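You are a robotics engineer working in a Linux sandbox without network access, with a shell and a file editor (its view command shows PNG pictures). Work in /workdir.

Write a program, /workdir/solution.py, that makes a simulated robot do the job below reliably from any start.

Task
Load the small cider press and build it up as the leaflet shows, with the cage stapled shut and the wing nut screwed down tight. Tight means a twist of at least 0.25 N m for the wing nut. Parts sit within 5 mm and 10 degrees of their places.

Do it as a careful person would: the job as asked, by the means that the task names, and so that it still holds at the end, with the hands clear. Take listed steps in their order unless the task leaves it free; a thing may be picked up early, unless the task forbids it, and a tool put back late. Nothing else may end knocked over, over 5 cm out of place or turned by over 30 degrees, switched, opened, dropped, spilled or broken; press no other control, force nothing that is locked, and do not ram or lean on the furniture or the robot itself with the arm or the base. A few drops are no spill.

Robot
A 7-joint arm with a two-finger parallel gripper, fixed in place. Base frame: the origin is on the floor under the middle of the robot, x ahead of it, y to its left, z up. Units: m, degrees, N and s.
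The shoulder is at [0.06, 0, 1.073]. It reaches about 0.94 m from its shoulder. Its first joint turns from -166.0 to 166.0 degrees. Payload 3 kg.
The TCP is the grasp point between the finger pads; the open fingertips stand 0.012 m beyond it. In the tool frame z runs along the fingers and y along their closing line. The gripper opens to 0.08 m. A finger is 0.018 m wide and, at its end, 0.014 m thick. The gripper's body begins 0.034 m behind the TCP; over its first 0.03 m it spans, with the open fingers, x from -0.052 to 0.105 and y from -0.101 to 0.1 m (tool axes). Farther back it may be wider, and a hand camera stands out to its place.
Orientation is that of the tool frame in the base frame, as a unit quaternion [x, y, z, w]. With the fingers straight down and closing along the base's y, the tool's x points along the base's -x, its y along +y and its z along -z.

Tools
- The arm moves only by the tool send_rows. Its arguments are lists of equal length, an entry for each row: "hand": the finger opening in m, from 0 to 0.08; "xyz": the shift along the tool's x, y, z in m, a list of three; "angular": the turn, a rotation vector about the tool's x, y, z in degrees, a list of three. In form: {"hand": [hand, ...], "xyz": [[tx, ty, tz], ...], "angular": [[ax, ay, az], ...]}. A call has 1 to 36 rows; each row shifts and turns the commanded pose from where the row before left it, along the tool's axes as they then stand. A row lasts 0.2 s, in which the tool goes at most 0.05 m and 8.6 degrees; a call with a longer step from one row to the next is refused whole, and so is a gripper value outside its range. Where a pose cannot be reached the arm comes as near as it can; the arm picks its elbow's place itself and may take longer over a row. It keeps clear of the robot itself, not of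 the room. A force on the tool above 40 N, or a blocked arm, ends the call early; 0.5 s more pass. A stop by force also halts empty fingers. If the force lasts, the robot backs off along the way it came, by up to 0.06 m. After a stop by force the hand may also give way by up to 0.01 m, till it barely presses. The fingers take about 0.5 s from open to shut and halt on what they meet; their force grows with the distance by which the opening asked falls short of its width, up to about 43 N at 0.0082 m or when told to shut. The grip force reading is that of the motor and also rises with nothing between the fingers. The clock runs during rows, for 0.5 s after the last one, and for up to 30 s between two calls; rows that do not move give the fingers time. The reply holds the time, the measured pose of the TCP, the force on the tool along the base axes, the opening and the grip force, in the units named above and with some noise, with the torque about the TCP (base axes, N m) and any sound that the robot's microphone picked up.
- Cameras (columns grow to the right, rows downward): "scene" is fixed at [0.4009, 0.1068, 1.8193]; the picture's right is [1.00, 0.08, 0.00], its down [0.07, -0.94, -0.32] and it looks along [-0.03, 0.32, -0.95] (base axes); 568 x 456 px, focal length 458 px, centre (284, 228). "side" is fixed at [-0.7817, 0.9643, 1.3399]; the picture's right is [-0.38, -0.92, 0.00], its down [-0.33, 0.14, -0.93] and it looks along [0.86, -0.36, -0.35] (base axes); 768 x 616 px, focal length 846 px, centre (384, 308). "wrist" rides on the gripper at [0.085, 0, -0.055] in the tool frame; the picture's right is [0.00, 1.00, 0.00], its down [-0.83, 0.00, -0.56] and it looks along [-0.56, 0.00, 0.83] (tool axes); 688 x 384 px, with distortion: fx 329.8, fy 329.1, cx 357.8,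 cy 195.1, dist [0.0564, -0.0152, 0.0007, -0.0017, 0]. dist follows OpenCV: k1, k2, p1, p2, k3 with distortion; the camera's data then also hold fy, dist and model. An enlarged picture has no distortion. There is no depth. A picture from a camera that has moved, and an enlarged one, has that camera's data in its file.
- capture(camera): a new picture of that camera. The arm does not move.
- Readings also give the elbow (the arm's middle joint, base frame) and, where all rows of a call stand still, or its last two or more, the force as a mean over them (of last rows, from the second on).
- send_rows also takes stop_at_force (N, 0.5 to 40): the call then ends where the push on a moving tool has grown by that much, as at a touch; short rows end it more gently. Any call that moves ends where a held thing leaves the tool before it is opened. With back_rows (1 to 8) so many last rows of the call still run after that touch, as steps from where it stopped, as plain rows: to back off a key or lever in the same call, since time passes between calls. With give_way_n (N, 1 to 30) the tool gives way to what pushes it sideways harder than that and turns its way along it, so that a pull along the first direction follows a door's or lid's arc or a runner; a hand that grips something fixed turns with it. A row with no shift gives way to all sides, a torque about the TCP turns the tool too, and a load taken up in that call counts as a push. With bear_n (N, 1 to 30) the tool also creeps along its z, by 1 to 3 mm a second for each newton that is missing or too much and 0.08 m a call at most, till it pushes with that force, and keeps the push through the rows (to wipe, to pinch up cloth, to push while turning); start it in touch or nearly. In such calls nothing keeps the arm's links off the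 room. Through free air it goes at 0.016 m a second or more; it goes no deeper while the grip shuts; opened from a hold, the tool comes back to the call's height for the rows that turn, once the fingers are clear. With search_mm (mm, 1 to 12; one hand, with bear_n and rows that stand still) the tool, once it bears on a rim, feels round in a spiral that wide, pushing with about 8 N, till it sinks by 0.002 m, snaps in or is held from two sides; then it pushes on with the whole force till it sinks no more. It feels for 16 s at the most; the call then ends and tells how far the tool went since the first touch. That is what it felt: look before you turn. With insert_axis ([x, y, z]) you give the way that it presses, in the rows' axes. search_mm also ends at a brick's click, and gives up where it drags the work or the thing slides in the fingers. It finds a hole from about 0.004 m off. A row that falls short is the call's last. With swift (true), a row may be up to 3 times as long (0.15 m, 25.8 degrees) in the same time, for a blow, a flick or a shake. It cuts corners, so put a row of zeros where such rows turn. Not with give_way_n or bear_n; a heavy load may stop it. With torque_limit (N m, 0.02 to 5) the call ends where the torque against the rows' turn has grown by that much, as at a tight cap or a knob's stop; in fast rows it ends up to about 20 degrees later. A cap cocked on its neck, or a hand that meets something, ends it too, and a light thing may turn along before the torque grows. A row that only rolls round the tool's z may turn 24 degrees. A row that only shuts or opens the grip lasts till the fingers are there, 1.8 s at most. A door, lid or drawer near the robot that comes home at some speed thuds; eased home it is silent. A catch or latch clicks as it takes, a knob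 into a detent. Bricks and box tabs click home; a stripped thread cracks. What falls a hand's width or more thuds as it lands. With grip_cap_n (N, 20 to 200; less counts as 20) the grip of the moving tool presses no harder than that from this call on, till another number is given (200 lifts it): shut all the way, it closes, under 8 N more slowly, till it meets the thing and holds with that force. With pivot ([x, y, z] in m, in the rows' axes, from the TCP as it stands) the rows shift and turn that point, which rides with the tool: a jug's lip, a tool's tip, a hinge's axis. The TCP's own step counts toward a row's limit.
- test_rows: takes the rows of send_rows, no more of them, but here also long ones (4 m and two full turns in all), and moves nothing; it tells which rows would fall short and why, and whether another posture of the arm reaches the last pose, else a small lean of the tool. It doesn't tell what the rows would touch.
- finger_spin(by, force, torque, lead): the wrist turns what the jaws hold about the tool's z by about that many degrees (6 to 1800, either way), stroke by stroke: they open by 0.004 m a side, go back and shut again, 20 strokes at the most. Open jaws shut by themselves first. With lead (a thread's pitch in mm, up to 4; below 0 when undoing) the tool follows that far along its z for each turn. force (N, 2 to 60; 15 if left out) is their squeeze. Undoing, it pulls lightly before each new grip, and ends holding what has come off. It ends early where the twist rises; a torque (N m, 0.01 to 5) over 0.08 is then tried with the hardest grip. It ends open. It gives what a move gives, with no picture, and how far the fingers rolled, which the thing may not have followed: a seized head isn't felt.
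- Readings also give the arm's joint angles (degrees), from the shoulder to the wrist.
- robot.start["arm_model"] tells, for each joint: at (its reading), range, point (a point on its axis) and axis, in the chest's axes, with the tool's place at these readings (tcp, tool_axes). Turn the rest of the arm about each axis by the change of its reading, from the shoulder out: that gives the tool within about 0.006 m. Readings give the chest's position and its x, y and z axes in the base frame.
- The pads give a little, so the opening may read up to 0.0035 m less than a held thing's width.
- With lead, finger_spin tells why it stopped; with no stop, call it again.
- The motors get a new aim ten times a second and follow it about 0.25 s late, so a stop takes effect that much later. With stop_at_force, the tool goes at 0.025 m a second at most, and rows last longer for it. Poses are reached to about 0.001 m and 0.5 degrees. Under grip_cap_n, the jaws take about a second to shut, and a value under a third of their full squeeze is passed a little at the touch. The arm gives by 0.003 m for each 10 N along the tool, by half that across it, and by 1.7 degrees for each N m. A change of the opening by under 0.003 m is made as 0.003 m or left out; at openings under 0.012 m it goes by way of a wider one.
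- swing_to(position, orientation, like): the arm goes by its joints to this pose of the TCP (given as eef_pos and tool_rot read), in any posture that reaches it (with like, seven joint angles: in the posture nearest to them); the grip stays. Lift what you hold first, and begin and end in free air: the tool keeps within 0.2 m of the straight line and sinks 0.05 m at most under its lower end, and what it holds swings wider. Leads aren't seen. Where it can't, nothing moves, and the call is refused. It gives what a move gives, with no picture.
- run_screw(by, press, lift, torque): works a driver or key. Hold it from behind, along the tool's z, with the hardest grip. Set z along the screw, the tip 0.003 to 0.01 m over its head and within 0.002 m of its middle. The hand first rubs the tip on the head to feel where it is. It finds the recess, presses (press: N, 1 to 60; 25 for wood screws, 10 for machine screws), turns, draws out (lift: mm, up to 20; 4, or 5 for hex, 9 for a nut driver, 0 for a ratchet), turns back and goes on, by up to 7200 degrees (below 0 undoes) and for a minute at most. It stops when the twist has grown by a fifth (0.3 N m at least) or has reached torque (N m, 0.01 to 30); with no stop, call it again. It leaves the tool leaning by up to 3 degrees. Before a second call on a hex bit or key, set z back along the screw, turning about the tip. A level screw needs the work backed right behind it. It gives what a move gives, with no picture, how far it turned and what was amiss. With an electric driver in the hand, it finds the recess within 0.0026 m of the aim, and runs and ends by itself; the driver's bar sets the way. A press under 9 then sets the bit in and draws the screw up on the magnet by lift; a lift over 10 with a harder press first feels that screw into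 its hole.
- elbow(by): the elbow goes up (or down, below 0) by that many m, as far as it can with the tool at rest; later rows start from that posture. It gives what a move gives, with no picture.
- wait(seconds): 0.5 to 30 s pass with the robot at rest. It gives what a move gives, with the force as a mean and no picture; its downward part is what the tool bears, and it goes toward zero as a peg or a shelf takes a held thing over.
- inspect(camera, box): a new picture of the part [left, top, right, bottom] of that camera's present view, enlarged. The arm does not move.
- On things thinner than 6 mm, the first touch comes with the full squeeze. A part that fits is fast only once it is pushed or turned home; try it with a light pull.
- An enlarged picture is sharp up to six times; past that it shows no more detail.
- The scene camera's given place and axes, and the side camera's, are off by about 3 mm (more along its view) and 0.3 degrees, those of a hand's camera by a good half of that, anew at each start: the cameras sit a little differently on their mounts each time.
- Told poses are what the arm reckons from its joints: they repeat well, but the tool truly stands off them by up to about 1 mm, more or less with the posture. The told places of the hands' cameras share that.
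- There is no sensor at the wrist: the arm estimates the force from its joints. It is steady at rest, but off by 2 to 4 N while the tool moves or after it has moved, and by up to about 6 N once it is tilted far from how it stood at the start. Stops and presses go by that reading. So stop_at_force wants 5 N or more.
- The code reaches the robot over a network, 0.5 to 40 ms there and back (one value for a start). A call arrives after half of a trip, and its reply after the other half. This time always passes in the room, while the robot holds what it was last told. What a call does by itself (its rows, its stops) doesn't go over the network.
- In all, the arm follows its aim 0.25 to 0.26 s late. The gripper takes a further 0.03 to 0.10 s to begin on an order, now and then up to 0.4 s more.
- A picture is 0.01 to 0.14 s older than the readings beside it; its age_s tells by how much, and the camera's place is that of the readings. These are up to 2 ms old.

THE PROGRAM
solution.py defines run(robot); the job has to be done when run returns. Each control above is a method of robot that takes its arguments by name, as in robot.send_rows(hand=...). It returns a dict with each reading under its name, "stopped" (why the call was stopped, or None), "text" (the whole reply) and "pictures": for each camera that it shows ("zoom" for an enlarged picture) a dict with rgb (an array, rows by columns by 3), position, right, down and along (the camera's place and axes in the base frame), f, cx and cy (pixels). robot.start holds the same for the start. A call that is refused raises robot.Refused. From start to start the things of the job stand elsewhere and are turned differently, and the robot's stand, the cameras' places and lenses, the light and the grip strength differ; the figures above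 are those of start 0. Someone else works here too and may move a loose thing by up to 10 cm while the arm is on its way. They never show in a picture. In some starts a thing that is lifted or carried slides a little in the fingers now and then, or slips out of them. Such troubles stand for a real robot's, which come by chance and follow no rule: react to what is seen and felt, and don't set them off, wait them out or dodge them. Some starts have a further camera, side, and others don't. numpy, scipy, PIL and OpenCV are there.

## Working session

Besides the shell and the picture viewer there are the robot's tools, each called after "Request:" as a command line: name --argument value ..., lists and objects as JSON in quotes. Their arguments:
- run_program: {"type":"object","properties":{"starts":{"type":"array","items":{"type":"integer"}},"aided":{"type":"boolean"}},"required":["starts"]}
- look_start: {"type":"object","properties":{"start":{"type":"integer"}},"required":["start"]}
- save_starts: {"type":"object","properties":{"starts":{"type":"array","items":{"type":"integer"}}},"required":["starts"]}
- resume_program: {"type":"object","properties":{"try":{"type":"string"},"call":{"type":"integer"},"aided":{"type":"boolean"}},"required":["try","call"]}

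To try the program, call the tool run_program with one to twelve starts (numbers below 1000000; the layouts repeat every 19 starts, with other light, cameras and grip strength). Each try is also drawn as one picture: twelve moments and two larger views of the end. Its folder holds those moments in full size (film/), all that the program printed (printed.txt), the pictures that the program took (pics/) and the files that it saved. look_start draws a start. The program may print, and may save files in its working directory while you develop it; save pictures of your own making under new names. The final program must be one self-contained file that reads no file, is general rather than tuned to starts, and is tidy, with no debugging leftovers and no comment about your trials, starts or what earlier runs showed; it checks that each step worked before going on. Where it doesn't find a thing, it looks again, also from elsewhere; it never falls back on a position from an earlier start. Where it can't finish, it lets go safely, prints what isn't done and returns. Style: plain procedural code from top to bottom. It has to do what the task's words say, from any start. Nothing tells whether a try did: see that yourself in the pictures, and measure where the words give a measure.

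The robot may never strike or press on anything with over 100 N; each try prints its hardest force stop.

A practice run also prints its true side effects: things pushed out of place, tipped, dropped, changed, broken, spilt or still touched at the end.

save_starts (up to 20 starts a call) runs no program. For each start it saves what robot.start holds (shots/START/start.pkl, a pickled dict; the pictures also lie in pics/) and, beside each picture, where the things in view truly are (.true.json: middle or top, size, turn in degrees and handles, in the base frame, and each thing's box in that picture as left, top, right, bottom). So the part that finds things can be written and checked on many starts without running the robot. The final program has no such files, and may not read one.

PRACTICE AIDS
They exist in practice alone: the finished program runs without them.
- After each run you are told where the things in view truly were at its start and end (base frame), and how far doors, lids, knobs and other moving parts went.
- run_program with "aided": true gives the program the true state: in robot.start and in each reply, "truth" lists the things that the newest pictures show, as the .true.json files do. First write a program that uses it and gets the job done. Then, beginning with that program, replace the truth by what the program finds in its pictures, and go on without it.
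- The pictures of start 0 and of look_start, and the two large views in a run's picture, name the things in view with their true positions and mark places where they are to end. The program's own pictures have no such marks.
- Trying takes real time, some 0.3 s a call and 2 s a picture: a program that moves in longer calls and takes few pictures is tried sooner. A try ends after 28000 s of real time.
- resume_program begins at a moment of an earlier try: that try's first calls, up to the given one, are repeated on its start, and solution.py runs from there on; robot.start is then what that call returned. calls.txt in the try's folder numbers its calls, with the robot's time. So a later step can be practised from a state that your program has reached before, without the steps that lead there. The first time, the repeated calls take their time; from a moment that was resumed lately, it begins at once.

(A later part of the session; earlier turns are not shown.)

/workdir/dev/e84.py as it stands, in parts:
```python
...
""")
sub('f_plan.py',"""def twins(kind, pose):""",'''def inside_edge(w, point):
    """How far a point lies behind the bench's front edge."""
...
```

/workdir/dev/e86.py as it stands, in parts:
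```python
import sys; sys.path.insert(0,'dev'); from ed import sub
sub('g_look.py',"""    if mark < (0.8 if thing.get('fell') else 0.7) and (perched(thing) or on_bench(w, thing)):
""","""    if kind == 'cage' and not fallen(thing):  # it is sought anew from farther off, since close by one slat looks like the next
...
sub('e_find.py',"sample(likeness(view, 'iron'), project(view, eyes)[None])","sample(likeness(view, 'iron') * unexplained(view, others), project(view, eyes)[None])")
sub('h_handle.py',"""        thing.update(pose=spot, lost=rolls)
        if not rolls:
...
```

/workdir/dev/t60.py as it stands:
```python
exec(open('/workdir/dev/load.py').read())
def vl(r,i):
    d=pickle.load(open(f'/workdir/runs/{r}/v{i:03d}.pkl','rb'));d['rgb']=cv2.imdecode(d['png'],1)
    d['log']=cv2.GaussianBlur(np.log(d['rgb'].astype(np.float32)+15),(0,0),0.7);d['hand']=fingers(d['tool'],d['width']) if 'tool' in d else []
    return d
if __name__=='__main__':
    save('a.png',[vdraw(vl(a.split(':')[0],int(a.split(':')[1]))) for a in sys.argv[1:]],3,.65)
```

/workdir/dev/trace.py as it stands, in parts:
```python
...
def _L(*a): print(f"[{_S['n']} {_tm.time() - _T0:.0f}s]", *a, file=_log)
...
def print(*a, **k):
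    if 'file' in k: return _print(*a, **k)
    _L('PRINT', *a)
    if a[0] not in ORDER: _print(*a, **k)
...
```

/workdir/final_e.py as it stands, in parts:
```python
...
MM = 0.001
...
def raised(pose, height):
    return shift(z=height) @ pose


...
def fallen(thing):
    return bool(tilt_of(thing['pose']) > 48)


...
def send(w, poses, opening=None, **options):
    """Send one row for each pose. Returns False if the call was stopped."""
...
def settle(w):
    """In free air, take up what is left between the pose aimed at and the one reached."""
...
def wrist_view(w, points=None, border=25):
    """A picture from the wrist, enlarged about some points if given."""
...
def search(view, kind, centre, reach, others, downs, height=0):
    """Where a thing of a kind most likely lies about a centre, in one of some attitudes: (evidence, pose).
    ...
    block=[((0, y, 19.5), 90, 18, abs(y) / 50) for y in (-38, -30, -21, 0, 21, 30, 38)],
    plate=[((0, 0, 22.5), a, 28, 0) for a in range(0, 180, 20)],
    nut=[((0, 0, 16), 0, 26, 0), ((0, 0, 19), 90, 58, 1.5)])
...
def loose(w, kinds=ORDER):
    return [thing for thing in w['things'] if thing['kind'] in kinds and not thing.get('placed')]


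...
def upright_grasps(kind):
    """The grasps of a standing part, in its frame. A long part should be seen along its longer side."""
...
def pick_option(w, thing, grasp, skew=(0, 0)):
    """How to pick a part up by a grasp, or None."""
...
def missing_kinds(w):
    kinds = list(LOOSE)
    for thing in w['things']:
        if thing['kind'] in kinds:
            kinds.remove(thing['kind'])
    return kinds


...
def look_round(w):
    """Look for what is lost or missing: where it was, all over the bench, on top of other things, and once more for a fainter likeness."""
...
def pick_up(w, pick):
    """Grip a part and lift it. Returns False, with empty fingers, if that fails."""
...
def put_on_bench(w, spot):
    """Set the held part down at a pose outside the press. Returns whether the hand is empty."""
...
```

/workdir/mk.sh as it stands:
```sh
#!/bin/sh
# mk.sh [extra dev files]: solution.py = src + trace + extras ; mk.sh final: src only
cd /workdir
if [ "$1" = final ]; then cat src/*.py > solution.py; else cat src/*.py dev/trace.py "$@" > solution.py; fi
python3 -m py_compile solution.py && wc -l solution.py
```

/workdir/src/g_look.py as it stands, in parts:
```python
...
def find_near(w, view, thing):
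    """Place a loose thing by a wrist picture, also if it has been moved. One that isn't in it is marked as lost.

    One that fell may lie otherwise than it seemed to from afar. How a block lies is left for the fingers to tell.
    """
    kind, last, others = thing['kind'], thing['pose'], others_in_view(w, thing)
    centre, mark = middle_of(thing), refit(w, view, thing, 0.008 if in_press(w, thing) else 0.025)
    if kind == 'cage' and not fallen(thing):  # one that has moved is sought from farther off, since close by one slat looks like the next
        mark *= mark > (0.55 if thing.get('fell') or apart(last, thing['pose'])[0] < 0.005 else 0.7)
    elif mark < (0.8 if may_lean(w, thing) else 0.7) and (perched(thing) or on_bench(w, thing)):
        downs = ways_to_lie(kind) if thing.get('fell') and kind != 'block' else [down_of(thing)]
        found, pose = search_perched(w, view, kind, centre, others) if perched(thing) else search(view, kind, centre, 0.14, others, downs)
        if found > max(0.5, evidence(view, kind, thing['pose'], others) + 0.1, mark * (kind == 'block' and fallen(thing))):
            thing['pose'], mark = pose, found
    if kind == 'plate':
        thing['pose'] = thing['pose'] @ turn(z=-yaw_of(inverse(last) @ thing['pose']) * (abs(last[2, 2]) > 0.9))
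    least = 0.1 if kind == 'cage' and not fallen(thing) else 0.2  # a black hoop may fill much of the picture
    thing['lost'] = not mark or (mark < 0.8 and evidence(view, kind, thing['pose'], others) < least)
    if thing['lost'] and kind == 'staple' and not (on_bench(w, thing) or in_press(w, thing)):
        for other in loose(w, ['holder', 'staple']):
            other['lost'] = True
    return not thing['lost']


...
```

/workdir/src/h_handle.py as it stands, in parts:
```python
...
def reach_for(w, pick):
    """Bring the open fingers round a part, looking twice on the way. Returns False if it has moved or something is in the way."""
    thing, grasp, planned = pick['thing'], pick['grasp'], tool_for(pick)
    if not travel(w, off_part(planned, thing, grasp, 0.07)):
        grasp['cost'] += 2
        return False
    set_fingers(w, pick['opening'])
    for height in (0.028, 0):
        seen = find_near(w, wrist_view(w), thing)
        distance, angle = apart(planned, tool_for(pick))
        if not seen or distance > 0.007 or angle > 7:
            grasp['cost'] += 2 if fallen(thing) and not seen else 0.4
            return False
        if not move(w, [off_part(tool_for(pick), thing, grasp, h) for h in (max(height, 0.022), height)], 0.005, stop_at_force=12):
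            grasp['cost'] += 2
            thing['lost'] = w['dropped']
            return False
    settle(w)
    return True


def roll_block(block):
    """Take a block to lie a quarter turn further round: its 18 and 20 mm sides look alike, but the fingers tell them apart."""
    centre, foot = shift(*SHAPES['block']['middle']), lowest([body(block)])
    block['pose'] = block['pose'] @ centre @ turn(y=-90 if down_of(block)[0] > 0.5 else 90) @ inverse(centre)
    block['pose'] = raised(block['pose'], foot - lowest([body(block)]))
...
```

View /workdir/a.png

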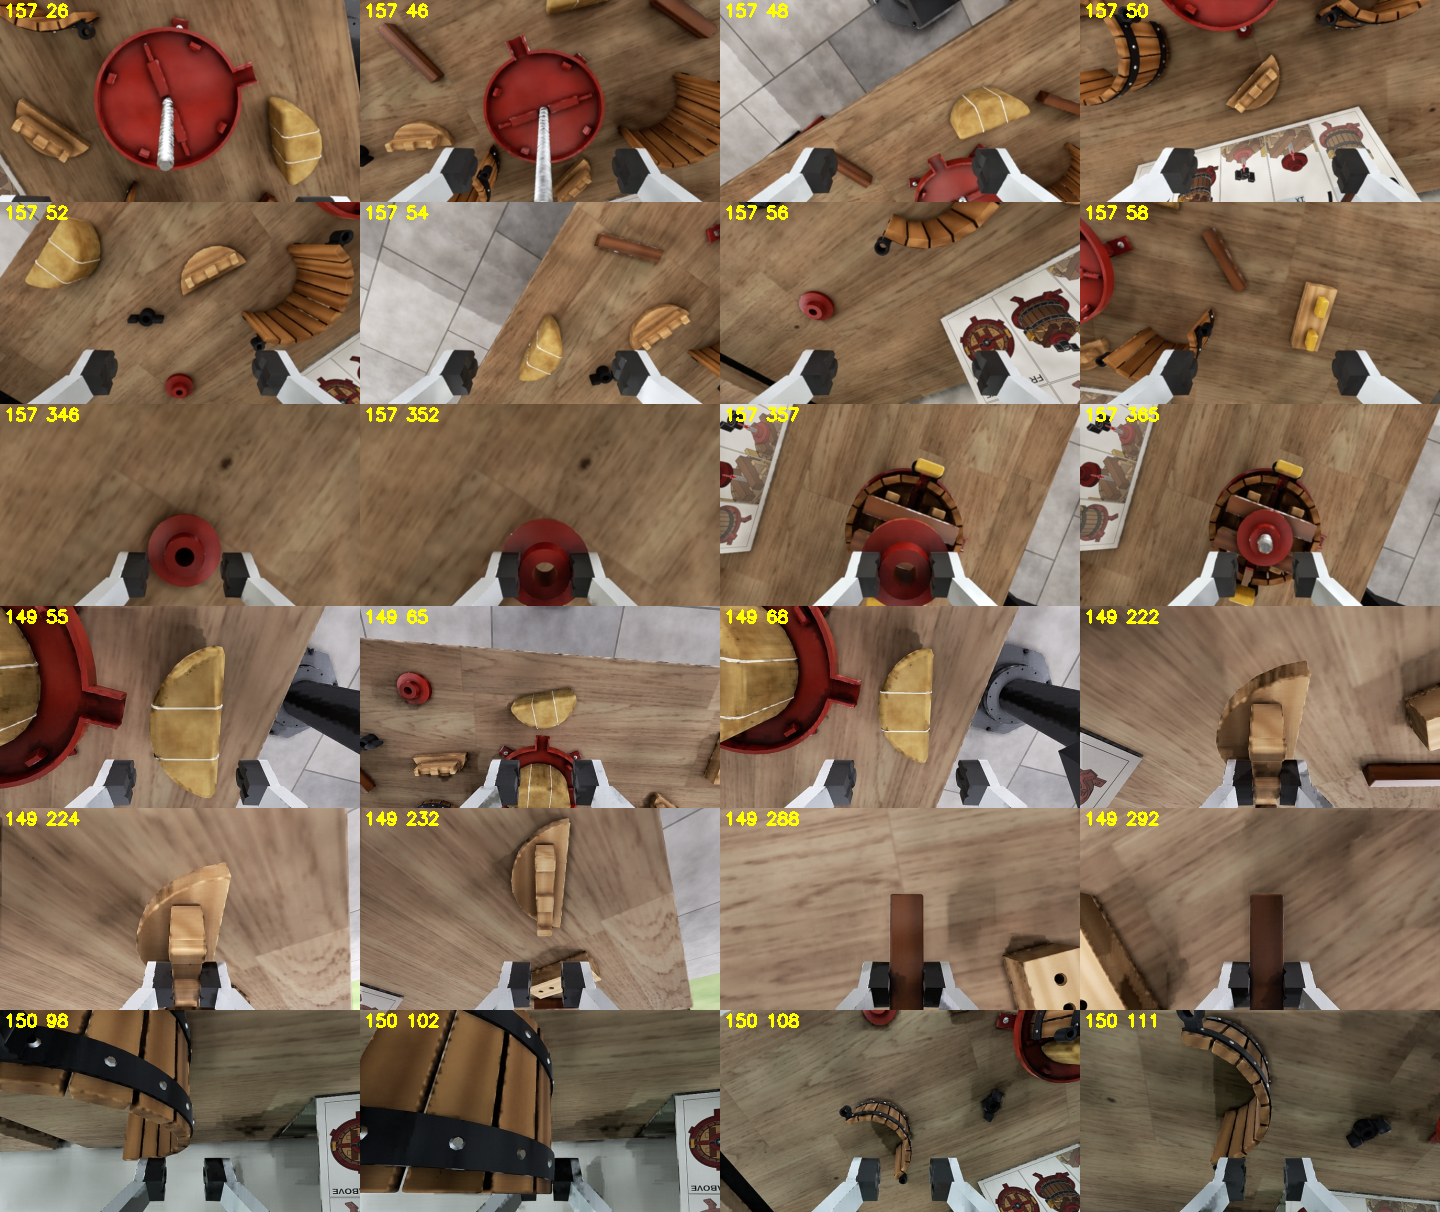

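```bash
cd /workdir && python3 - <<'EOF'
import sys; sys.path.insert(0,'dev'); from ed import sub
sub('g_look.py', """    least = 0.1 if kind == 'cage' and not fallen(thing) else 0.2  # a black hoop may fill much of the picture
""", """    least = 0.2 if fallen(thing) else 0.1  # close by, a shaded side or a black hoop may fill much of the picture
""")
sub('h_handle.py', """        seen = find_near(w, wrist_view(w), thing)
        distance""", """        free, seen = w['force'][2], find_near(w, wrist_view(w), thing)
        distance""")
sub('h_handle.py', """    settle(w)
    return True


def roll_block""", """    settle(w)
    push = w['force'][2] - free
    if push > 4:  # the fingertips bear on something, and would scrape over it as they close
        send(w, [raised(w['aim'], (0.5 + 0.2 * push) * MM)])
    return True


def roll_block""")
EOF
grep -n "def reach_for" -A26 src/h_handle.py; ./mk.sh
```

```text
28:def reach_for(w, pick):
29-    """Bring the open fingers round a part, looking twice on the way. Returns False if it has moved or something is in the way."""
30-    thing, grasp, planned = pick['thing'], pick['grasp'], tool_for(pick)
31-    if not travel(w, off_part(planned, thing, grasp, 0.07)):
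32-        grasp['cost'] += 2
33-        return False
34-    set_fingers(w, pick['opening'])
35-    for height in (0.028, 0):
36-        free, seen = w['force'][2], find_near(w, wrist_view(w), thing)
37-        distance, angle = apart(planned, tool_for(pick))
38-        if not seen or distance > 0.007 or angle > 7:
39-            grasp['cost'] += 2 if fallen(thing) and not seen else 0.4
40-            return False
41-        if not move(w, [off_part(tool_for(pick), thing, grasp, h) for h in (max(height, 0.022), height)], 0.005, stop_at_force=12):
42-            grasp['cost'] += 2
43-            thing['lost'] = w['dropped']
44-            return False
45-    settle(w)
46-    push = w['force'][2] - free
47-    if push > 4:  # the fingertips bear on something, and would scrape over it as they close
48-        send(w, [raised(w['aim'], (0.5 + 0.2 * push) * MM)])
49-    return True
50-
51-
52-def roll_block(block):
53-    """Take a block to lie a quarter turn further round: its 18 and 20 mm sides look alike, but the fingers tell them apart."""
54-    centre, foot = shift(*SHAPES['block']['middle']), lowest([body(block)])
2419 solution.py
```

Request:
run_program --starts '[154,158,62,81]'

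```text
start 154: the program ran to its end; ended at 936 s after 550 calls; force stops 0; side effects: none; picture: runs/093_start154/film.png
truly, at the start (base frame, m): pulp bundle middle [0.92, 0.022, 0.771], turned -30.0 degrees; cage half middle [0.729, -0.381, 0.786], turned -39.0 degrees; cage staple middle [0.847, -0.078, 0.767], turned -136.0 degrees; half-moon board middle [0.691, -0.155, 0.758], turned -2.0 degrees; press block middle [0.755, -0.026, 0.75], turned 40.0 degrees; pulp bundle middle [0.338, -0.57, 0.771], turned 134.0 degrees; cage half middle [0.565, -0.533, 0.786], turned -31.0 degrees; cage staple middle [0.886, -0.118, 0.767], turned -136.0 degrees; half-moon board middle [0.414, -0.446, 0.758], turned -4.0 degrees; press block middle [0.428, -0.205, 0.75], turned 117.0 degrees; pressure plate middle [0.207, -0.603, 0.75], turned 154.0 degrees; wing nut middle [0.395, -0.317, 0.755], turned -174.0 degrees
truly, at the end (base frame, m): pulp bundle middle [0.587, -0.377, 0.815], turned -135.0 degrees; cage half middle [0.59, -0.379, 0.83], turned -135.0 degrees; cage staple middle [0.512, -0.41, 0.871], turned -134.0 degrees; half-moon board middle [0.588, -0.377, 0.865], turned -135.0 degrees; press block middle [0.551, -0.369, 0.888], turned 48.0 degrees; pulp bundle middle [0.544, -0.333, 0.815], turned 44.0 degrees; cage half middle [0.54, -0.331, 0.83], turned 45.0 degrees; cage staple middle [0.618, -0.301, 0.871], turned 46.0 degrees; half-moon board middle [0.543, -0.334, 0.864], turned 45.0 degrees; press block middle [0.579, -0.343, 0.888], turned -132.0 degrees; pressure plate middle [0.565, -0.354, 0.908], turned -158.0 degrees; wing nut middle [0.566, -0.354, 0.934], turned 179.0 degrees
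The press is built up and the wing nut is tight.

start 158: the program ran to its end; ended at 804 s after 502 calls; force stops 1, the hardest at 40 N; side effects: none; picture: runs/093_start158/film.png
truly, at the start (base frame, m): pulp bundle middle [0.218, 0.456, 0.771], turned 129.0 degrees; cage half middle [0.345, 0.686, 0.786], turned 149.0 degrees; cage staple middle [-0.001, 0.723, 0.767], turned -49.0 degrees; half-moon board middle [0.217, 0.636, 0.758], turned 117.0 degrees; press block middle [0.358, 0.808, 0.75], turned 32.0 degrees; pulp bundle middle [0.43, 0.258, 0.771], turned -36.0 degrees; cage half middle [0.6, 0.467, 0.786], turned 132.0 degrees; cage staple middle [0.041, 0.76, 0.767], turned -49.0 degrees; half-moon board middle [0.481, 0.384, 0.758], turned 15.0 degrees; press block middle [0.675, 0.131, 0.75], turned -145.0 degrees; pressure plate middle [0.539, 0.193, 0.75], turned -136.0 degrees; wing nut middle [0.67, 0.37, 0.755], turned -142.0 degrees
truly, at the end (base frame, m): pulp bundle middle [0.367, 0.508, 0.815], turned 136.0 degrees; cage half middle [0.414, 0.555, 0.83], turned -44.0 degrees; cage staple middle [0.335, 0.584, 0.871], turned -46.0 degrees; half-moon board middle [0.367, 0.51, 0.864], turned 135.0 degrees; press block middle [0.375, 0.545, 0.888], turned 135.0 degrees; pulp bundle middle [0.411, 0.553, 0.815], turned -45.0 degrees; cage half middle [0.364, 0.507, 0.83], turned 136.0 degrees; cage staple middle [0.444, 0.478, 0.871], turned -47.0 degrees; half-moon board middle [0.411, 0.554, 0.864], turned -45.0 degrees; press block middle [0.403, 0.518, 0.888], turned -45.0 degrees; pressure plate middle [0.39, 0.531, 0.908], turned -149.0 degrees; wing nut middle [0.389, 0.53, 0.934], turned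 92.0 degrees
The press is built up and the wing nut is tight.

start 62: the program ran to its end; ended at 695 s after 470 calls; force stops 0; side effects: none; picture: runs/093_start62/film.png
truly, at the start (base frame, m): pulp bundle middle [0.146, 0.365, 0.771], turned 172.0 degrees; cage half middle [0.075, 0.587, 0.786], turned 30.0 degrees; cage staple middle [-0.133, 0.478, 0.767], turned 2.0 degrees; half-moon board middle [0.252, 0.677, 0.758], turned 32.0 degrees; press block middle [0.021, 0.447, 0.75], turned -140.0 degrees; pulp bundle middle [0.611, 0.338, 0.771], turned 4.0 degrees; cage half middle [0.421, 0.592, 0.786], turned 17.0 degrees; cage staple middle [-0.135, 0.534, 0.767], turned 2.0 degrees; half-moon board middle [0.479, 0.479, 0.758], turned 164.0 degrees; press block middle [0.408, 0.359, 0.75], turned 18.0 degrees; pressure plate middle [0.676, 0.618, 0.75], turned 118.0 degrees; wing nut middle [0.609, 0.471, 0.755], turned -45.0 degrees
truly, at the end (base frame, m): pulp bundle middle [0.25, 0.469, 0.815], turned 180.0 degrees; cage half middle [0.25, 0.536, 0.83], turned 0.0 degrees; cage staple middle [0.174, 0.5, 0.871], turned 1.0 degrees; half-moon board middle [0.249, 0.531, 0.864], turned 0.0 degrees; press block middle [0.269, 0.501, 0.888], turned -179.0 degrees; pulp bundle middle [0.25, 0.532, 0.815], turned 0.0 degrees; cage half middle [0.25, 0.465, 0.83], turned -180.0 degrees; cage staple middle [0.325, 0.501, 0.871], turned 0.0 degrees; half-moon board middle [0.25, 0.47, 0.864], turned 180.0 degrees; press block middle [0.231, 0.501, 0.888], turned 0.0 degrees; pressure plate middle [0.25, 0.501, 0.908], turned 107.0 degrees; wing nut middle [0.25, 0.5, 0.934], turned -20.0 degrees
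The press is built up and the wing nut is tight.

start 81: the program ran to its end; ended at 645 s after 436 calls; force stops 0; side effects: none; picture: runs/093_start81/film.png
truly, at the start (base frame, m): pulp bundle middle [0.146, 0.365, 0.771], turned 172.0 degrees; cage half middle [0.075, 0.587, 0.786], turned 30.0 degrees; cage staple middle [-0.133, 0.478, 0.767], turned 2.0 degrees; half-moon board middle [0.252, 0.677, 0.758], turned 32.0 degrees; press block middle [0.021, 0.447, 0.75], turned -140.0 degrees; pulp bundle middle [0.61, 0.338, 0.771], turned 4.0 degrees; cage half middle [0.421, 0.592, 0.786], turned 17.0 degrees; cage staple middle [-0.135, 0.534, 0.767], turned 2.0 degrees; half-moon board middle [0.479, 0.479, 0.758], turned 164.0 degrees; press block middle [0.408, 0.359, 0.75], turned 18.0 degrees; pressure plate middle [0.676, 0.618, 0.75], turned 118.0 degrees; wing nut middle [0.608, 0.471, 0.755], turned -45.0 degrees; staple block middle [-0.134, 0.506, 0.753], turned 2.0 degrees
truly, at the end (base frame, m): pulp bundle middle [0.25, 0.468, 0.815], turned 180.0 degrees; cage half middle [0.249, 0.535, 0.83], turned 0.0 degrees; cage staple middle [0.173, 0.5, 0.871], turned 0.0 degrees; half-moon board middle [0.25, 0.532, 0.864], turned 0.0 degrees; press block middle [0.232, 0.502, 0.888], turned -178.0 degrees; pulp bundle middle [0.25, 0.532, 0.815], turned 0.0 degrees; cage half middle [0.25, 0.465, 0.83], turned -180.0 degrees; cage staple middle [0.324, 0.5, 0.871], turned 2.0 degrees; half-moon board middle [0.251, 0.469, 0.864], turned -180.0 degrees; press block middle [0.27, 0.501, 0.888], turned 2.0 degrees; pressure plate middle [0.25, 0.5, 0.908], turned 109.0 degrees; wing nut middle [0.25, 0.5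, 0.934], turned -25.0 degrees
The press is built up and the wing nut is tight.
```

```bash
cd /workdir && grep -n -B16 -A8 "passed its limit" runs/093_start158/log.txt | cut -c1-190; for s in 154 158 62 81; do echo "=== $s"; grep -E "== |LAB|found" runs/093_start$s/log.txt | cut -c1-150; done
```

```text
336-[323 579s] press v70 ['[-0.1 -0.5 -0. ] [ 0. -0.  0.]', '[ 0.1  0.5 -0. ] [-0.   0.  -0.1]', '[-0.1 -0.4 -0. ] [ 0.  -0.   0.1]']
337-[324 581s]   . 3 rows err [-0.2  0.2 -0. ] 0.1 z 166.6 F [-0.2 -1.7  0.3] M [0.17 0.01 0.1 ] w 0.0172 q [  59   20    2  118    0   42 -164]
338-[325 583s]   . 5 rows err [0.1 0.8 2.8] 0.2 z 157.4 F [-1.3 -3.1  6.4] M [ 0.01  0.01 -0.08] w 0.0172 q [  59   21    2  118   -1   41 -163]
339-[326 585s]   . 1 rows err [0.2 0.6 2.7] 0.1 z 157.3 F [-0.23 -1.73  0.9 ] M [0.04 0.01 0.06] w 0.0212 q [  59   21    2  118   -1   41 -163]
340-[327 586s]   . 5 rows err [-0.5 -0.6 -0.1] 0.1 z 179.5 F [ 0.1 -1.7 -0.1] M [ 0.2   0.06 -0.09] w 0.0212 q [  58   18    3  118   -1   43 -163]
341-[328 587s]   . 3 rows err [-0.2 -0.5 -0.2] 0.1 z 224.4 F [ 0.  -1.  -0.3] M [ 0.13 -0.01 -0.06] w 0.0212 q [  58   14    4  116   -1   49 -163]
342-[329 588s] press v71 ['[ 0.2  0.3 -0. ] [-0. -0.  0.]']
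343-[329 588s] refit v71 block 0.95 [ 0.9 -1.   0. ] [-0. -0.  0.]
344-[329 588s] PRINT block True [ 1.4 -1.   0. ] -0.1
345-[329 592s] == pick plate [0.539, 0.194, 0.751] at [ 0.  0. 22.] lean 9 skew (0, 0) cost 0.2 aside [0. 0. 0.] t 528.9
346-[330 598s]   . 32 rows err [0.8 0.5 0.3] 0.3 z 92.8 F [-0.8 -0.5 -0.2] M [-0.07 -0.01  0.02] w 0.0212 q [ 54  26 -32 126  26  43   3]
347-[333 600s]   . elbow [ 54  26 -32 126  26  43   3] [ 21  21   0 128   5  40  17] [-0.  -0.4 -0.1] [-0.  -0.1  0. ]
348-[334 600s]   . 1 rows err [ 0.1 -0.4 -0. ] 0.1 z 92.5 F [ 0.25 -2.42  0.11] M [ 0.09 -0.03 -0.02] w 0.0422 q [ 21  21   0 128   5  40  17]
349-[335 601s] refit v72 plate 0.83 [ 1.5 -0.3 -0. ] [ 0.  -0.   1.5]
350-[336 602s]   . 10 rows err [-0.3 -0.2 -0.3] 0.1 z 50.2 F [-0.7 -1.3 -0.4] M [ 0.04 -0.05  0.05] w 0.0422 q [ 21  27   0 127   5  35  16]
351-[337 603s] refit v73 plate 0.83 [-0.2 -0.1 -0. ] [ 0.   0.  -6.4]
352:[338 604s]   ! send_rows {'stop_at_force': 12} ['stopped in row 6: the force on the tool passed its limit at 40 N (the readings are from after the stop)']
353-[338 604s]   . 6 rows err [-0.2  0.1  0.5] 0.1 z 23.0 F [-1.1 -2.3  2.4] M [0.12 0.07 0.03] w 0.0422 q [ 21  31   1 126   6  32  16]
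354-[339 605s]   . 5 rows err [ 0.1 -0.2  0.4] 0.1 z 48.4 F [ 0.  -3.1 -1.3] M [ 0.32  0.11 -0.1 ] w 0.0422 q [ 21  28   0 127   5  34  16]
355-[340 606s]   . 3 rows err [ 0.   0.3 -0.5] 0.1 z 92.0 F [ 0.5 -1.7 -0.7] M [ 0.15  0.11 -0.21] w 0.0422 q [ 21  22   0 128   5  39  17]
356-[340 606s] == look round ['plate'] t 552.1
357-[341 607s]   . 5 rows err [ 0.   0.  -0.5] 0.1 z 117.0 F [-1.  -1.8 -0.9] M [ 0.12 -0.12 -0.01] w 0.0422 q [ 21  18   0 128   5  42  17]
358-[342 607s]   . 3 rows err [-0.3 -0.1 -0.9] 0.1 z 159.1 F [-1.1 -1.8  0.5] M [-0.03 -0.09 -0.07] w 0.0422 q [ 21  13   0 127   4  48  18]
359-[343 608s]   . 3 rows err [-0.   0.  -0.2] 0.3 z 218.6 F [ 0.  -1.9 -0.1] M [ 0.18  0.19 -0.16] w 0.0422 q [ 20   6   2 126   0  62   0]
360-[344 609s] found v74 [('plate', [0.54, 0.194, 0.751], -3, None)]
=== 154
[24 57s] == pick bundle [0.34, -0.571, 0.771] at [-19.  30.  56.] lean 17 skew (0, 0) cost 1.8 aside [0. 0. 0.] t 39.6
[42 87s] == pick bundle [0.915, 0.021, 0.771] at [-19.  30.  56.] lean 24 skew (0, 0) cost 2.3 aside [0. 0. 0.] t 68.8
[50 98s] == pick bundle [0.943, -0.043, 0.771] at [ 0. 31. 52.] lean 45 skew (0, 0) cost 1.3 aside [0. 0. 0.] t 84.9
[63 111s] == bench [ 0.54 -0.17]
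[75 132s] == pick bundle [0.56, -0.149, 0.771] at [19. 30. 56.] lean 17 skew (0, 0) cost 1.9 aside [0. 0. 0.] t 117.3
[97 171s] == pick cage [0.564, -0.533, 0.786] at [-52.  33.  86.] lean 60 skew (0, 0) cost 3.0 aside [0. 0. 0.] t 152.3
[116 213s] == pick cage [0.725, -0.381, 0.786] at [ 0. 61. 86.] lean 0 skew (0, 0) cost 0.4 aside [0. 0. 0.] t 186.3
[130 236s] == bench [ 0.75 -0.23]
[148 262s] == pick cage [0.77, -0.254, 0.786] at [ 0. 61. 86.] lean 45 skew (0, 0) cost 1.4 aside [0. 0. 0.] t 232.1
[159 281s] == look round ['cage'] t 251.2
[162 305s] found v36 []
[164 336s] found v37 [('cage', [0.825, -0.394, 0.771], -140, None)]
[166 350s] == pick cage [0.83, -0.401, 0.771] at [60. 14. 38.] lean 9 skew (0, 0) cost 3.4 aside [0. 0. 0.] t 294.2
[177 396s] == bench [ 0.49 -0.54]
[189 459s] == look round ['cage'] t 370.8
[192 470s] found v43 [('cage', [0.447, -0.592, 0.771], -158, None)]
[192 471s] == pick cage [0.447, -0.592, 0.771] at [60. 14. 38.] lean 17 skew (0, 0) cost 1.8 aside [0. 0. 0.] t 377.7
[202 514s] == bench [ 0.36 -0.57]
[215 538s] == look round ['cage'] t 431.8
[221 547s] found v48 [('cage', [0.352, -0.582, 0.786], -165, None)]
[221 549s] == pick cage [0.352, -0.582, 0.786] at [ 0. 61. 86.] lean 45 skew (0, 0) cost 1.5 aside [0. 0. 0.] t 438.4
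[241 582s] == pick staple [0.842, -0.079, 0.768] at [ 0.  0. 16.] lean 0 skew (0, 0) cost 0.6 aside [0. 0. 0.] t 470.9
[264 614s] == pick staple [0.881, -0.119, 0.767] at [ 0.  0. 16.] lean 45 skew (0, 0) cost 2.1 aside [0. 0. 0.] t 503.1
[284 664s] == pick board [0.689, -0.157, 0.758] at [19. 25. 32.] lean 17 skew (0, 0) cost 2.2 aside [0. 0. 0.] t 538.4
[307 707s] == pick board [0.415, -0.447, 0.758] at [-19.  25.  32.] lean 17 skew (0, 0) cost 2.7 aside [0. 0. 0.] t 574.8
[328 742s] == pick block [0.752, -0.029, 0.75] at [ 0. 30. 20.] lean 9 skew (0, 0) cost 1.0 aside [0. 0. 0.] t 605.2
[348 782s] == pick block [0.426, -0.204, 0.75] at [ 0. 38. 20.] lean 17 skew (0, 0) cost 2.4 aside [65.64 45.74  0.  ] t 639.8
[360 809s] == look round ['block'] t 668.8
[363 812s] found v82 [('block', [0.6, -0.103, 0.75], 172, None)]
[363 814s] == pick block [0.6, -0.103, 0.75] at [ 0. 38. 20.] lean 0 skew (0, 0) cost 1.1 aside [0. 0. 0.] t 672.2
[384 845s] == pick plate [0.21, -0.605, 0.75] at [ 0.  0. 22.] lean 0 skew (0, 0) cost 0.0 aside [0. 0. 0.] t 699.2
[397 863s] == look round ['plate'] t 717.8
[400 866s] found v91 [('plate', [0.357, -0.499, 0.751], 3, None)]
[400 866s] == pick plate [0.357, -0.499, 0.751] at [ 0.  0. 22.] lean 0 skew (0, 0) cost 0.2 aside [0. 0. 0.] t 721.6
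[421 901s] == pick nut [0.396, -0.319, 0.755] at [ 0.  0. 16.] lean 9 skew (0, 0) cost 0.3 aside [0. 0. 0.] t 752.9
[443 929s] == screw t 783.5
=== 158
[30 62s] == pick bundle [0.218, 0.457, 0.771] at [19. 30. 56.] lean 17 skew (0, 0) cost 1.6 aside [0. 0. 0.] t 45.1
[53 96s] == pick bundle [0.429, 0.259, 0.771] at [19. 30. 56.] lean 17 skew (0, 0) cost 1.6 aside [0. 0. 0.] t 80.3
[73 134s] == pick cage [0.601, 0.467, 0.786] at [ 0. 61. 86.] lean 52 skew (0, 0) cost 0.7 aside [0. 0. 0.] t 115.9
[93 172s] == pick cage [0.347, 0.688, 0.786] at [ 0. 61. 86.] lean 45 skew (0, 0) cost 2.9 aside [0. 0. 0.] t 148.7
[119 233s] == pick staple [0.041, 0.761, 0.768] at [ 0.  0. 16.] lean 0 skew (0, 0) cost 0.0 aside [0. 0. 0.] t 202.1
[140 270s] == pick staple [-0.002, 0.724, 0.768] at [ 0.  0. 16.] lean 9 skew (0, 0) cost 0.6 aside [0. 0. 0.] t 235.0
[161 309s] == pick board [0.481, 0.385, 0.758] at [19. 25. 32.] lean 17 skew (0, 0) cost 1.7 aside [0. 0. 0.] t 262.5
[181 350s] == pick board [0.217, 0.637, 0.758] at [19. 25. 32.] lean 17 skew (0, 0) cost 1.9 aside [0. 0. 0.] t 296.6
[200 387s] == pick block [0.672, 0.129, 0.75] at [  0. -38.  20.] lean 0 skew (0, 0) cost 0.9 aside [0. 0. 0.] t 329.0
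[222 430s] == pick block [0.36, 0.81, 0.75] at [ 0. 21. 20.] lean 38 skew (-48, 0) cost 8.5 aside [0. 0. 0.] t 363.6
[241 452s] == bench [0.17 0.6 ]
[244 463s] == look round ['block'] t 400.3
[252 473s] found v53 []
[254 477s] found v54 [('block', [0.287, 0.741, 0.75], 55, None)]
[254 478s] == pick block [0.287, 0.741, 0.75] at [  0. -38.  20.] lean 0 skew (0, 0) cost 1.2 aside [0. 0. 0.] t 415.3
[266 495s] == pick block [0.282, 0.745, 0.749] at [ -6. -27.  10.] lean -9 skew (0, 0) cost 5.7 aside [0. 0. 0.] t 435.7
[278 510s] == look round ['block'] t 455.8
[282 515s] found v59 [('block', [0.287, 0.743, 0.749], 33, None)]
[284 521s] == pick block [0.286, 0.743, 0.749] at [ -6. -27.  10.] lean -9 skew (0, 0) cost 5.7 aside [0. 0. 0.] t 465.6
[293 532s] == bench [0.17 0.55]
[295 537s] == look round ['block'] t 480.8
[301 545s] found v64 []
[303 550s] found v65 [('block', [0.256, 0.66, 0.75], 54, None)]
[308 556s] == pick block [0.256, 0.66, 0.75] at [ 0. 38. 20.] lean 0 skew (0, 0) cost 0.9 aside [0. 0. 0.] t 500.0
[329 592s] == pick plate [0.539, 0.194, 0.751] at [ 0.  0. 22.] lean 9 skew (0, 0) cost 0.2 aside [0. 0. 0.] t 528.9
[340 606s] == look round ['plate'] t 552.1
[344 609s] found v74 [('plate', [0.54, 0.194, 0.751], -3, None)]
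[344 614s] == pick plate [0.54, 0.194, 0.751] at [ 0.  0. 22.] lean 9 skew (0, 0) cost 0.1 aside [0. 0. 0.] t 555.9
[363 654s] == pick nut [0.67, 0.37, 0.755] at [ 0.  0. 16.] lean 0 skew (0, 0) cost 0.0 aside [0. 0. 0.] t 588.0
[377 675s] == look round ['nut'] t 610.1
[382 683s] found v83 [('nut', [0.511, 0.517, 0.753], -53, None)]
[382 684s] == pick nut [0.511, 0.517, 0.753] at [ 2. -7. 19.] lean -24 skew (0, 0) cost 3.2 aside [0. 0. 0.] t 618.6
[406 722s] == screw t 656.5
=== 62
[23 45s] == pick bundle [0.613, 0.337, 0.771] at [19. 30. 56.] lean 17 skew (0, 0) cost 1.6 aside [0. 0. 0.] t 32.2
[45 83s] == pick bundle [0.144, 0.365, 0.771] at [-19.  30.  56.] lean 17 skew (0, 0) cost 1.7 aside [0. 0. 0.] t 69.2
[65 112s] == pick cage [0.074, 0.589, 0.786] at [ 0. 61. 86.] lean 52 skew (0, 0) cost 0.8 aside [0. 0. 0.] t 100.0
[86 148s] == pick cage [0.422, 0.592, 0.786] at [ 0. 61. 86.] lean 0 skew (0, 0) cost 0.0 aside [0. 0. 0.] t 134.2
[99 163s] == bench [0.44 0.61]
[101 166s] == look round ['cage'] t 154.8
[107 175s] found v23 [('cage', [0.424, 0.615, 0.786], 35, None)]
[107 178s] == pick cage [0.424, 0.615, 0.786] at [ 0. 61. 86.] lean 0 skew (0, 0) cost 0.0 aside [0. 0. 0.] t 164.2
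[119 195s] == bench [0.44 0.61]
[129 212s] == pick cage [0.419, 0.636, 0.786] at [ 0. 61. 86.] lean 45 skew (0, 0) cost 4.1 aside [0. 0. 0.] t 197.1
[155 252s] == pick staple [-0.139, 0.536, 0.768] at [ 0.  0. 16.] lean 0 skew (0, 0) cost 0.0 aside [0. 0. 0.] t 234.0
[177 291s] == pick staple [-0.136, 0.479, 0.768] at [ 0.  0. 16.] lean 9 skew (0, 0) cost 0.5 aside [0. 0. 0.] t 268.4
[198 328s] == pick board [0.481, 0.479, 0.758] at [19. 25. 32.] lean 17 skew (0, 0) cost 1.6 aside [0. 0. 0.] t 295.9
[220 369s] == pick board [0.252, 0.68, 0.758] at [ 0. 25. 32.] lean 0 skew (0, 0) cost 0.0 aside [0. 0. 0.] t 328.9
[233 385s] == bench [0.09 0.57]
[241 404s] == pick board [0.069, 0.602, 0.758] at [-19.  25.  32.] lean 17 skew (0, 0) cost 2.4 aside [0. 0. 0.] t 357.5
[280 471s] == pick block [0.413, 0.36, 0.75] at [ 0. 30. 20.] lean 9 skew (0, 0) cost 1.0 aside [0. 0. 0.] t 405.1
[300 501s] == pick block [0.019, 0.448, 0.75] at [ 0. 30. 20.] lean 9 skew (0, 0) cost 1.1 aside [0. 0. 0.] t 435.6
[323 535s] == pick plate [0.679, 0.618, 0.751] at [ 0.  0. 22.] lean 52 skew (0, 0) cost 1.4 aside [0. 0. 0.] t 466.7
[352 592s] == pick nut [0.611, 0.471, 0.755] at [ 0.  0. 16.] lean 0 skew (0, 0) cost 0.1 aside [0. 0. 0.] t 509.6
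[371 622s] == screw t 542.1
=== 81
[29 51s] == pick bundle [0.608, 0.34, 0.771] at [19. 30. 56.] lean 17 skew (0, 0) cost 1.6 aside [0. 0. 0.] t 43.7
[50 88s] == pick bundle [0.146, 0.365, 0.771] at [-19.  30.  56.] lean 17 skew (0, 0) cost 1.7 aside [0. 0. 0.] t 78.8
[71 121s] == pick cage [0.076, 0.585, 0.786] at [ 0. 61. 86.] lean 52 skew (0, 0) cost 0.8 aside [0. 0. 0.] t 109.4
[92 156s] == pick cage [0.419, 0.591, 0.786] at [ 0. 61. 86.] lean 0 skew (0, 0) cost 0.0 aside [0. 0. 0.] t 143.0
[103 172s] == bench [0.44 0.61]
[113 186s] == pick cage [0.421, 0.635, 0.786] at [ 0. 61. 86.] lean 45 skew (0, 0) cost 4.3 aside [0. 0. 0.] t 169.2
[141 228s] == pick staple [-0.133, 0.533, 0.767] at [ 0.  0. 16.] lean 0 skew (0, 0) cost 0.0 aside [0. 0. 0.] t 208.0
[166 269s] == pick staple [-0.131, 0.477, 0.767] at [ 0.  0. 16.] lean 9 skew (0, 0) cost 0.7 aside [0. 0. 0.] t 245.5
[188 307s] == pick board [0.477, 0.48, 0.758] at [19. 25. 32.] lean 17 skew (0, 0) cost 1.5 aside [0. 0. 0.] t 274.1
[209 348s] == pick board [0.251, 0.677, 0.758] at [ 0. 25. 32.] lean 0 skew (0, 0) cost 0.0 aside [0. 0. 0.] t 306.1
[222 365s] == bench [0.09 0.57]
[232 385s] == pick board [0.07, 0.6, 0.758] at [-19.  25.  32.] lean 17 skew (0, 0) cost 2.4 aside [0. 0. 0.] t 336.6
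[251 422s] == pick block [0.41, 0.362, 0.75] at [ 0. 30. 20.] lean 9 skew (0, 0) cost 1.0 aside [0. 0. 0.] t 364.5
[270 456s] == pick block [0.022, 0.447, 0.75] at [ 0. 38. 20.] lean 9 skew (0, 0) cost 1.0 aside [0. 0. 0.] t 393.2
[289 486s] == pick plate [0.673, 0.619, 0.751] at [ 0.  0. 22.] lean 31 skew (0, 0) cost 1.3 aside [0. 0. 0.] t 419.9
[310 521s] == pick nut [0.606, 0.473, 0.755] at [ 0.  0. 16.] lean 0 skew (0, 0) cost 0.1 aside [0. 0. 0.] t 453.5
[334 560s] == screw t 490.5
```

```bash
cd /workdir && cat > dev/t84.py <<'EOF'
import glob,re,numpy as np,collections
S=collections.defaultdict(list); T=[]
for f in glob.glob('/workdir/runs/0[5-9]*_start*/log.txt'):
    kind=None
    for l in open(f):
        m=re.search(r'== pick (\w+) .* at \[(.*?)\] lean (-?\d+)',l)
        if m: kind,lean,n,zs=m[1],int(m[3]),0,[]; up=kind=='plate' and float(m[2].split()[2])>20; continue
        m=re.search(r'hold v\d+ True \[(.*?)\]',l)
        if m and kind:
            n+=1; d=np.array(m[1].split(),float)
            if kind=='plate' and up: S[n>1].append(np.hypot(d[0],d[2]))
        m=re.search(r'\. (\d+) rows err \[(.*?)\] \S+ z (\S+) F \[(.*?)\]',l)
        if m and kind=='plate' and up and n==0 and 20<float(m[3])<27: T.append((lean,float(m[3]),float(m[4].split()[2]),f.split('/')[3]))
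for k,v in S.items(): print('later' if k else 'first',len(v),np.sort(v)[::-1][:12].round(1))
by=collections.defaultdict(dict)
for lean,z,F,r in T: by[abs(lean)][r]=max(F,by[abs(lean)].get(r,-9))
for k in sorted(by): print('lean',k,len(by[k]),'touch',sum(F>4 for F in by[k].values()))
EOF
python3 dev/t84.py; sed -n 360,385p runs/093_start158/log.txt | cut -c1-170; python3 dev/t60.py 093_start158:73 093_start81:66 >/dev/null 2>&1; grep -n "refit v.* plate" runs/093_start81/log.txt runs/093_start62/log.txt
```

```text
first 104 [6.6 0.7 0.6 0.6 0.6 0.6 0.6 0.6 0.5 0.5 0.5 0.4]
later 95 [0.6 0.5 0.4 0.3 0.3 0.3 0.3 0.1 0.1 0.1 0.1 0.1]
lean 0 57 touch 2
lean 9 21 touch 2
lean 17 3 touch 2
lean 31 2 touch 1
lean 38 1 touch 1
lean 52 2 touch 2
[344 609s] found v74 [('plate', [0.54, 0.194, 0.751], -3, None)]
[344 614s] == pick plate [0.54, 0.194, 0.751] at [ 0.  0. 22.] lean 9 skew (0, 0) cost 0.1 aside [0. 0. 0.] t 555.9
[345 617s]   . 3 rows err [ 0.2 -0.4 -0.4] 0.3 z 92.1 F [-0.2 -2.2  1.1] M [ 0.04 -0.04 -0.07] w 0.0422 q [ 20  22   2 127   0  41   4]
[346 618s]   . 1 rows err [ 0.  -0.2 -0.4] 0.2 z 92.1 F [-0.27 -2.13  0.95] M [ 0.07 -0.02 -0.05] w 0.0422 q [ 20  22   2 127   0  40   4]
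[347 618s] refit v75 plate 0.86 [-0.2 -0.3  0. ] [ 0.  -0.  -9.3]
[348 620s]   . 10 rows err [ 0.2  0.5 -0.3] 0.2 z 50.2 F [ 0.4 -0.9 -0.3] M [0.1  0.17 0.04] w 0.0422 q [ 20  28   2 126   0  36   5]
[349 621s] refit v76 plate 0.85 [-0.4  0.1 -0. ] [0.  0.  3.5]
[350 622s]   . 6 rows err [0.3 0.4 0.2] 0.2 z 22.7 F [ 0.3 -1.9  1.2] M [0.11 0.04 0.09] w 0.0422 q [ 20  31   2 125   0  33   5]
[351 625s]   . 1 rows err [0.6 0.3 0.1] 0.1 z 22.6 F [-0.59 -1.84  3.03] M [ 0.22 -0.03  0.09] w 0.0281 q [ 20  31   2 125   0  32   5]
[352 628s]   . 7 rows err [-0.1  0.2 -0.8] 0.2 z 54.7 F [-0.3 -1.  -3.5] M [ 0.03 -0.09 -0.02] w 0.0281 q [ 20  27   2 126   0  36   5]
[353 629s] hold v77 True [ 0. -0.  0.] [-0.  -0.4 -0.6] 0.84 w 0.0281
[354 637s]   . 20 rows err [ 0.9  0.8 -0.2] 0.4 z 237.4 F [-0.4 -1.3 -1.2] M [ 0.15 -0.11  0.08] w 0.0281 q [ 44  22  14 102   3  62  51]
[355 638s] hold v78 True [-0.  0. -0.] [ 0.2  0.4 -0.3] 0.85 w 0.0281
[355 638s] press v78 ['[ 0.   0.2 -0. ] [-0. -0. -0.]']
[356 640s]   . 3 rows err [ 0.8  0.5 -0.7] 0.2 z 230.9 F [-0.1 -1.7 -1.3] M [0.09 0.09 0.03] w 0.0281 q [ 44  23  13 102   2  61  52]
[357 641s]   . 2 rows err [0.4 0.5 0.2] 0.4 z 231.8 F [-0.1 -1.7 -1.4] M [0.1  0.1  0.11] w 0.0281 q [ 44  22  14 103   2  60  52]
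[358 642s]   . 2 rows err [ 0.3 -0.2 -0.5] 0.2 z 231.1 F [ 0.5 -1.4 -1.8] M [0.1  0.01 0.07] w 0.0281 q [ 44  23  13 103   2  61  52]
[359 650s]   ! send_rows {'stop_at_force': 8} ['stopped in row 22: the force on the tool changed by as much as was asked']
[359 650s]   . 22 rows err [ 0.3 -0.   3.6] 0.2 z 181.2 F [ 0.  -2.1 -1.5] M [0.18 0.11 0.09] w 0.0281 q [ 45  27  13 104   2  55  52]
[360 651s]   . 1 rows err [0.  0.1 0.2] 0.0 z 181.4 F [-0.16 -2.22 -0.15] M [0.15 0.14 0.07] w 0.032 q [ 45  27  13 104   2  55  52]
[361 652s]   . 5 rows err [-0.2 -0.5 -0.4] 0.0 z 205.8 F [-0.6 -1.9 -0.8] M [ 0.15  0.   -0.14] w 0.032 q [ 44  24  13 104   2  58  52]
[362 653s]   . 3 rows err [-0.9 -0.3  0.1] 0.0 z 251.3 F [ 0.  -1.7 -0.5] M [ 0.06 -0.06 -0.02] w 0.032 q [ 44  21  14 102   3  64  52]
[363 654s] press v79 ['[0.4 0.2 0. ] [-0.  0. -0.]']
[363 654s] refit v79 plate 0.78 [0.4 0.3 0. ] [ 0.  -0.   1.1]
[363 654s] PRINT plate True [0.4 0.3 0. ] 1.1
[363 654s] == pick nut [0.67, 0.37, 0.755] at [ 0.  0. 16.] lean 0 skew (0, 0) cost 0.0 aside [0. 0. 0.] t 588.0
runs/093_start81/log.txt:315:[294 491s] refit v65 plate 0.87 [ 3.  -1.4  0. ] [-0.   0.   0.5]
runs/093_start81/log.txt:317:[296 494s] refit v66 plate 0.8 [ 0.1  0.1 -0. ] [-0.   0.   3.6]
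runs/093_start81/log.txt:334:[310 521s] refit v69 plate 0.85 [-0.6 -0.2  0. ] [-0.  -0.   1.2]
runs/093_start62/log.txt:358:[328 542s] refit v72 plate 0.92 [-3.4  0.8  0. ] [ 0.  -0.   5.5]
runs/093_start62/log.txt:360:[330 545s] refit v73 plate 0.89 [-0. -0.  0.] [ 0.  -0.  -6.7]
runs/093_start62/log.txt:387:[352 592s] refit v77 plate 0.92 [-0.3  0.2  0. ] [0.  0.  2.5]
```

```bash
cd /workdir && python3 - <<'EOF'
import sys; sys.path.insert(0,'dev'); from ed import sub
sub('f_plan.py', "plate=[((0, 0, 22.5), a, 28, 0)", "plate=[((0, 0, 24), a, 28, 0)")
EOF
cat > dev/x_plate.py <<'EOF'


# ---- development: pick the plate up at many leans and set it down again
def build(w):
    for lean in (0, 9, 17, -17, 31, 38, 52, 9):
        if missing_kinds(w) or any(t.get('lost') for t in w['things']): look_round(w)
        plate = loose(w, ['plate'])[0]
        picks = [p for p in (pick_option(w, plate, g) for g in upright_grasps('plate') if g['lean'] == lean) if p]
        if not picks: _L('LAB no pick', lean); continue
        pick = min(picks, key=lambda p: p['cost']); origin = plate['pose']
        if pick_up(w, pick): put_on_bench(w, origin)
        else: _L('LAB pick failed', lean)
EOF
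./mk.sh dev/x_plate.py
```

```text
2431 solution.py
```

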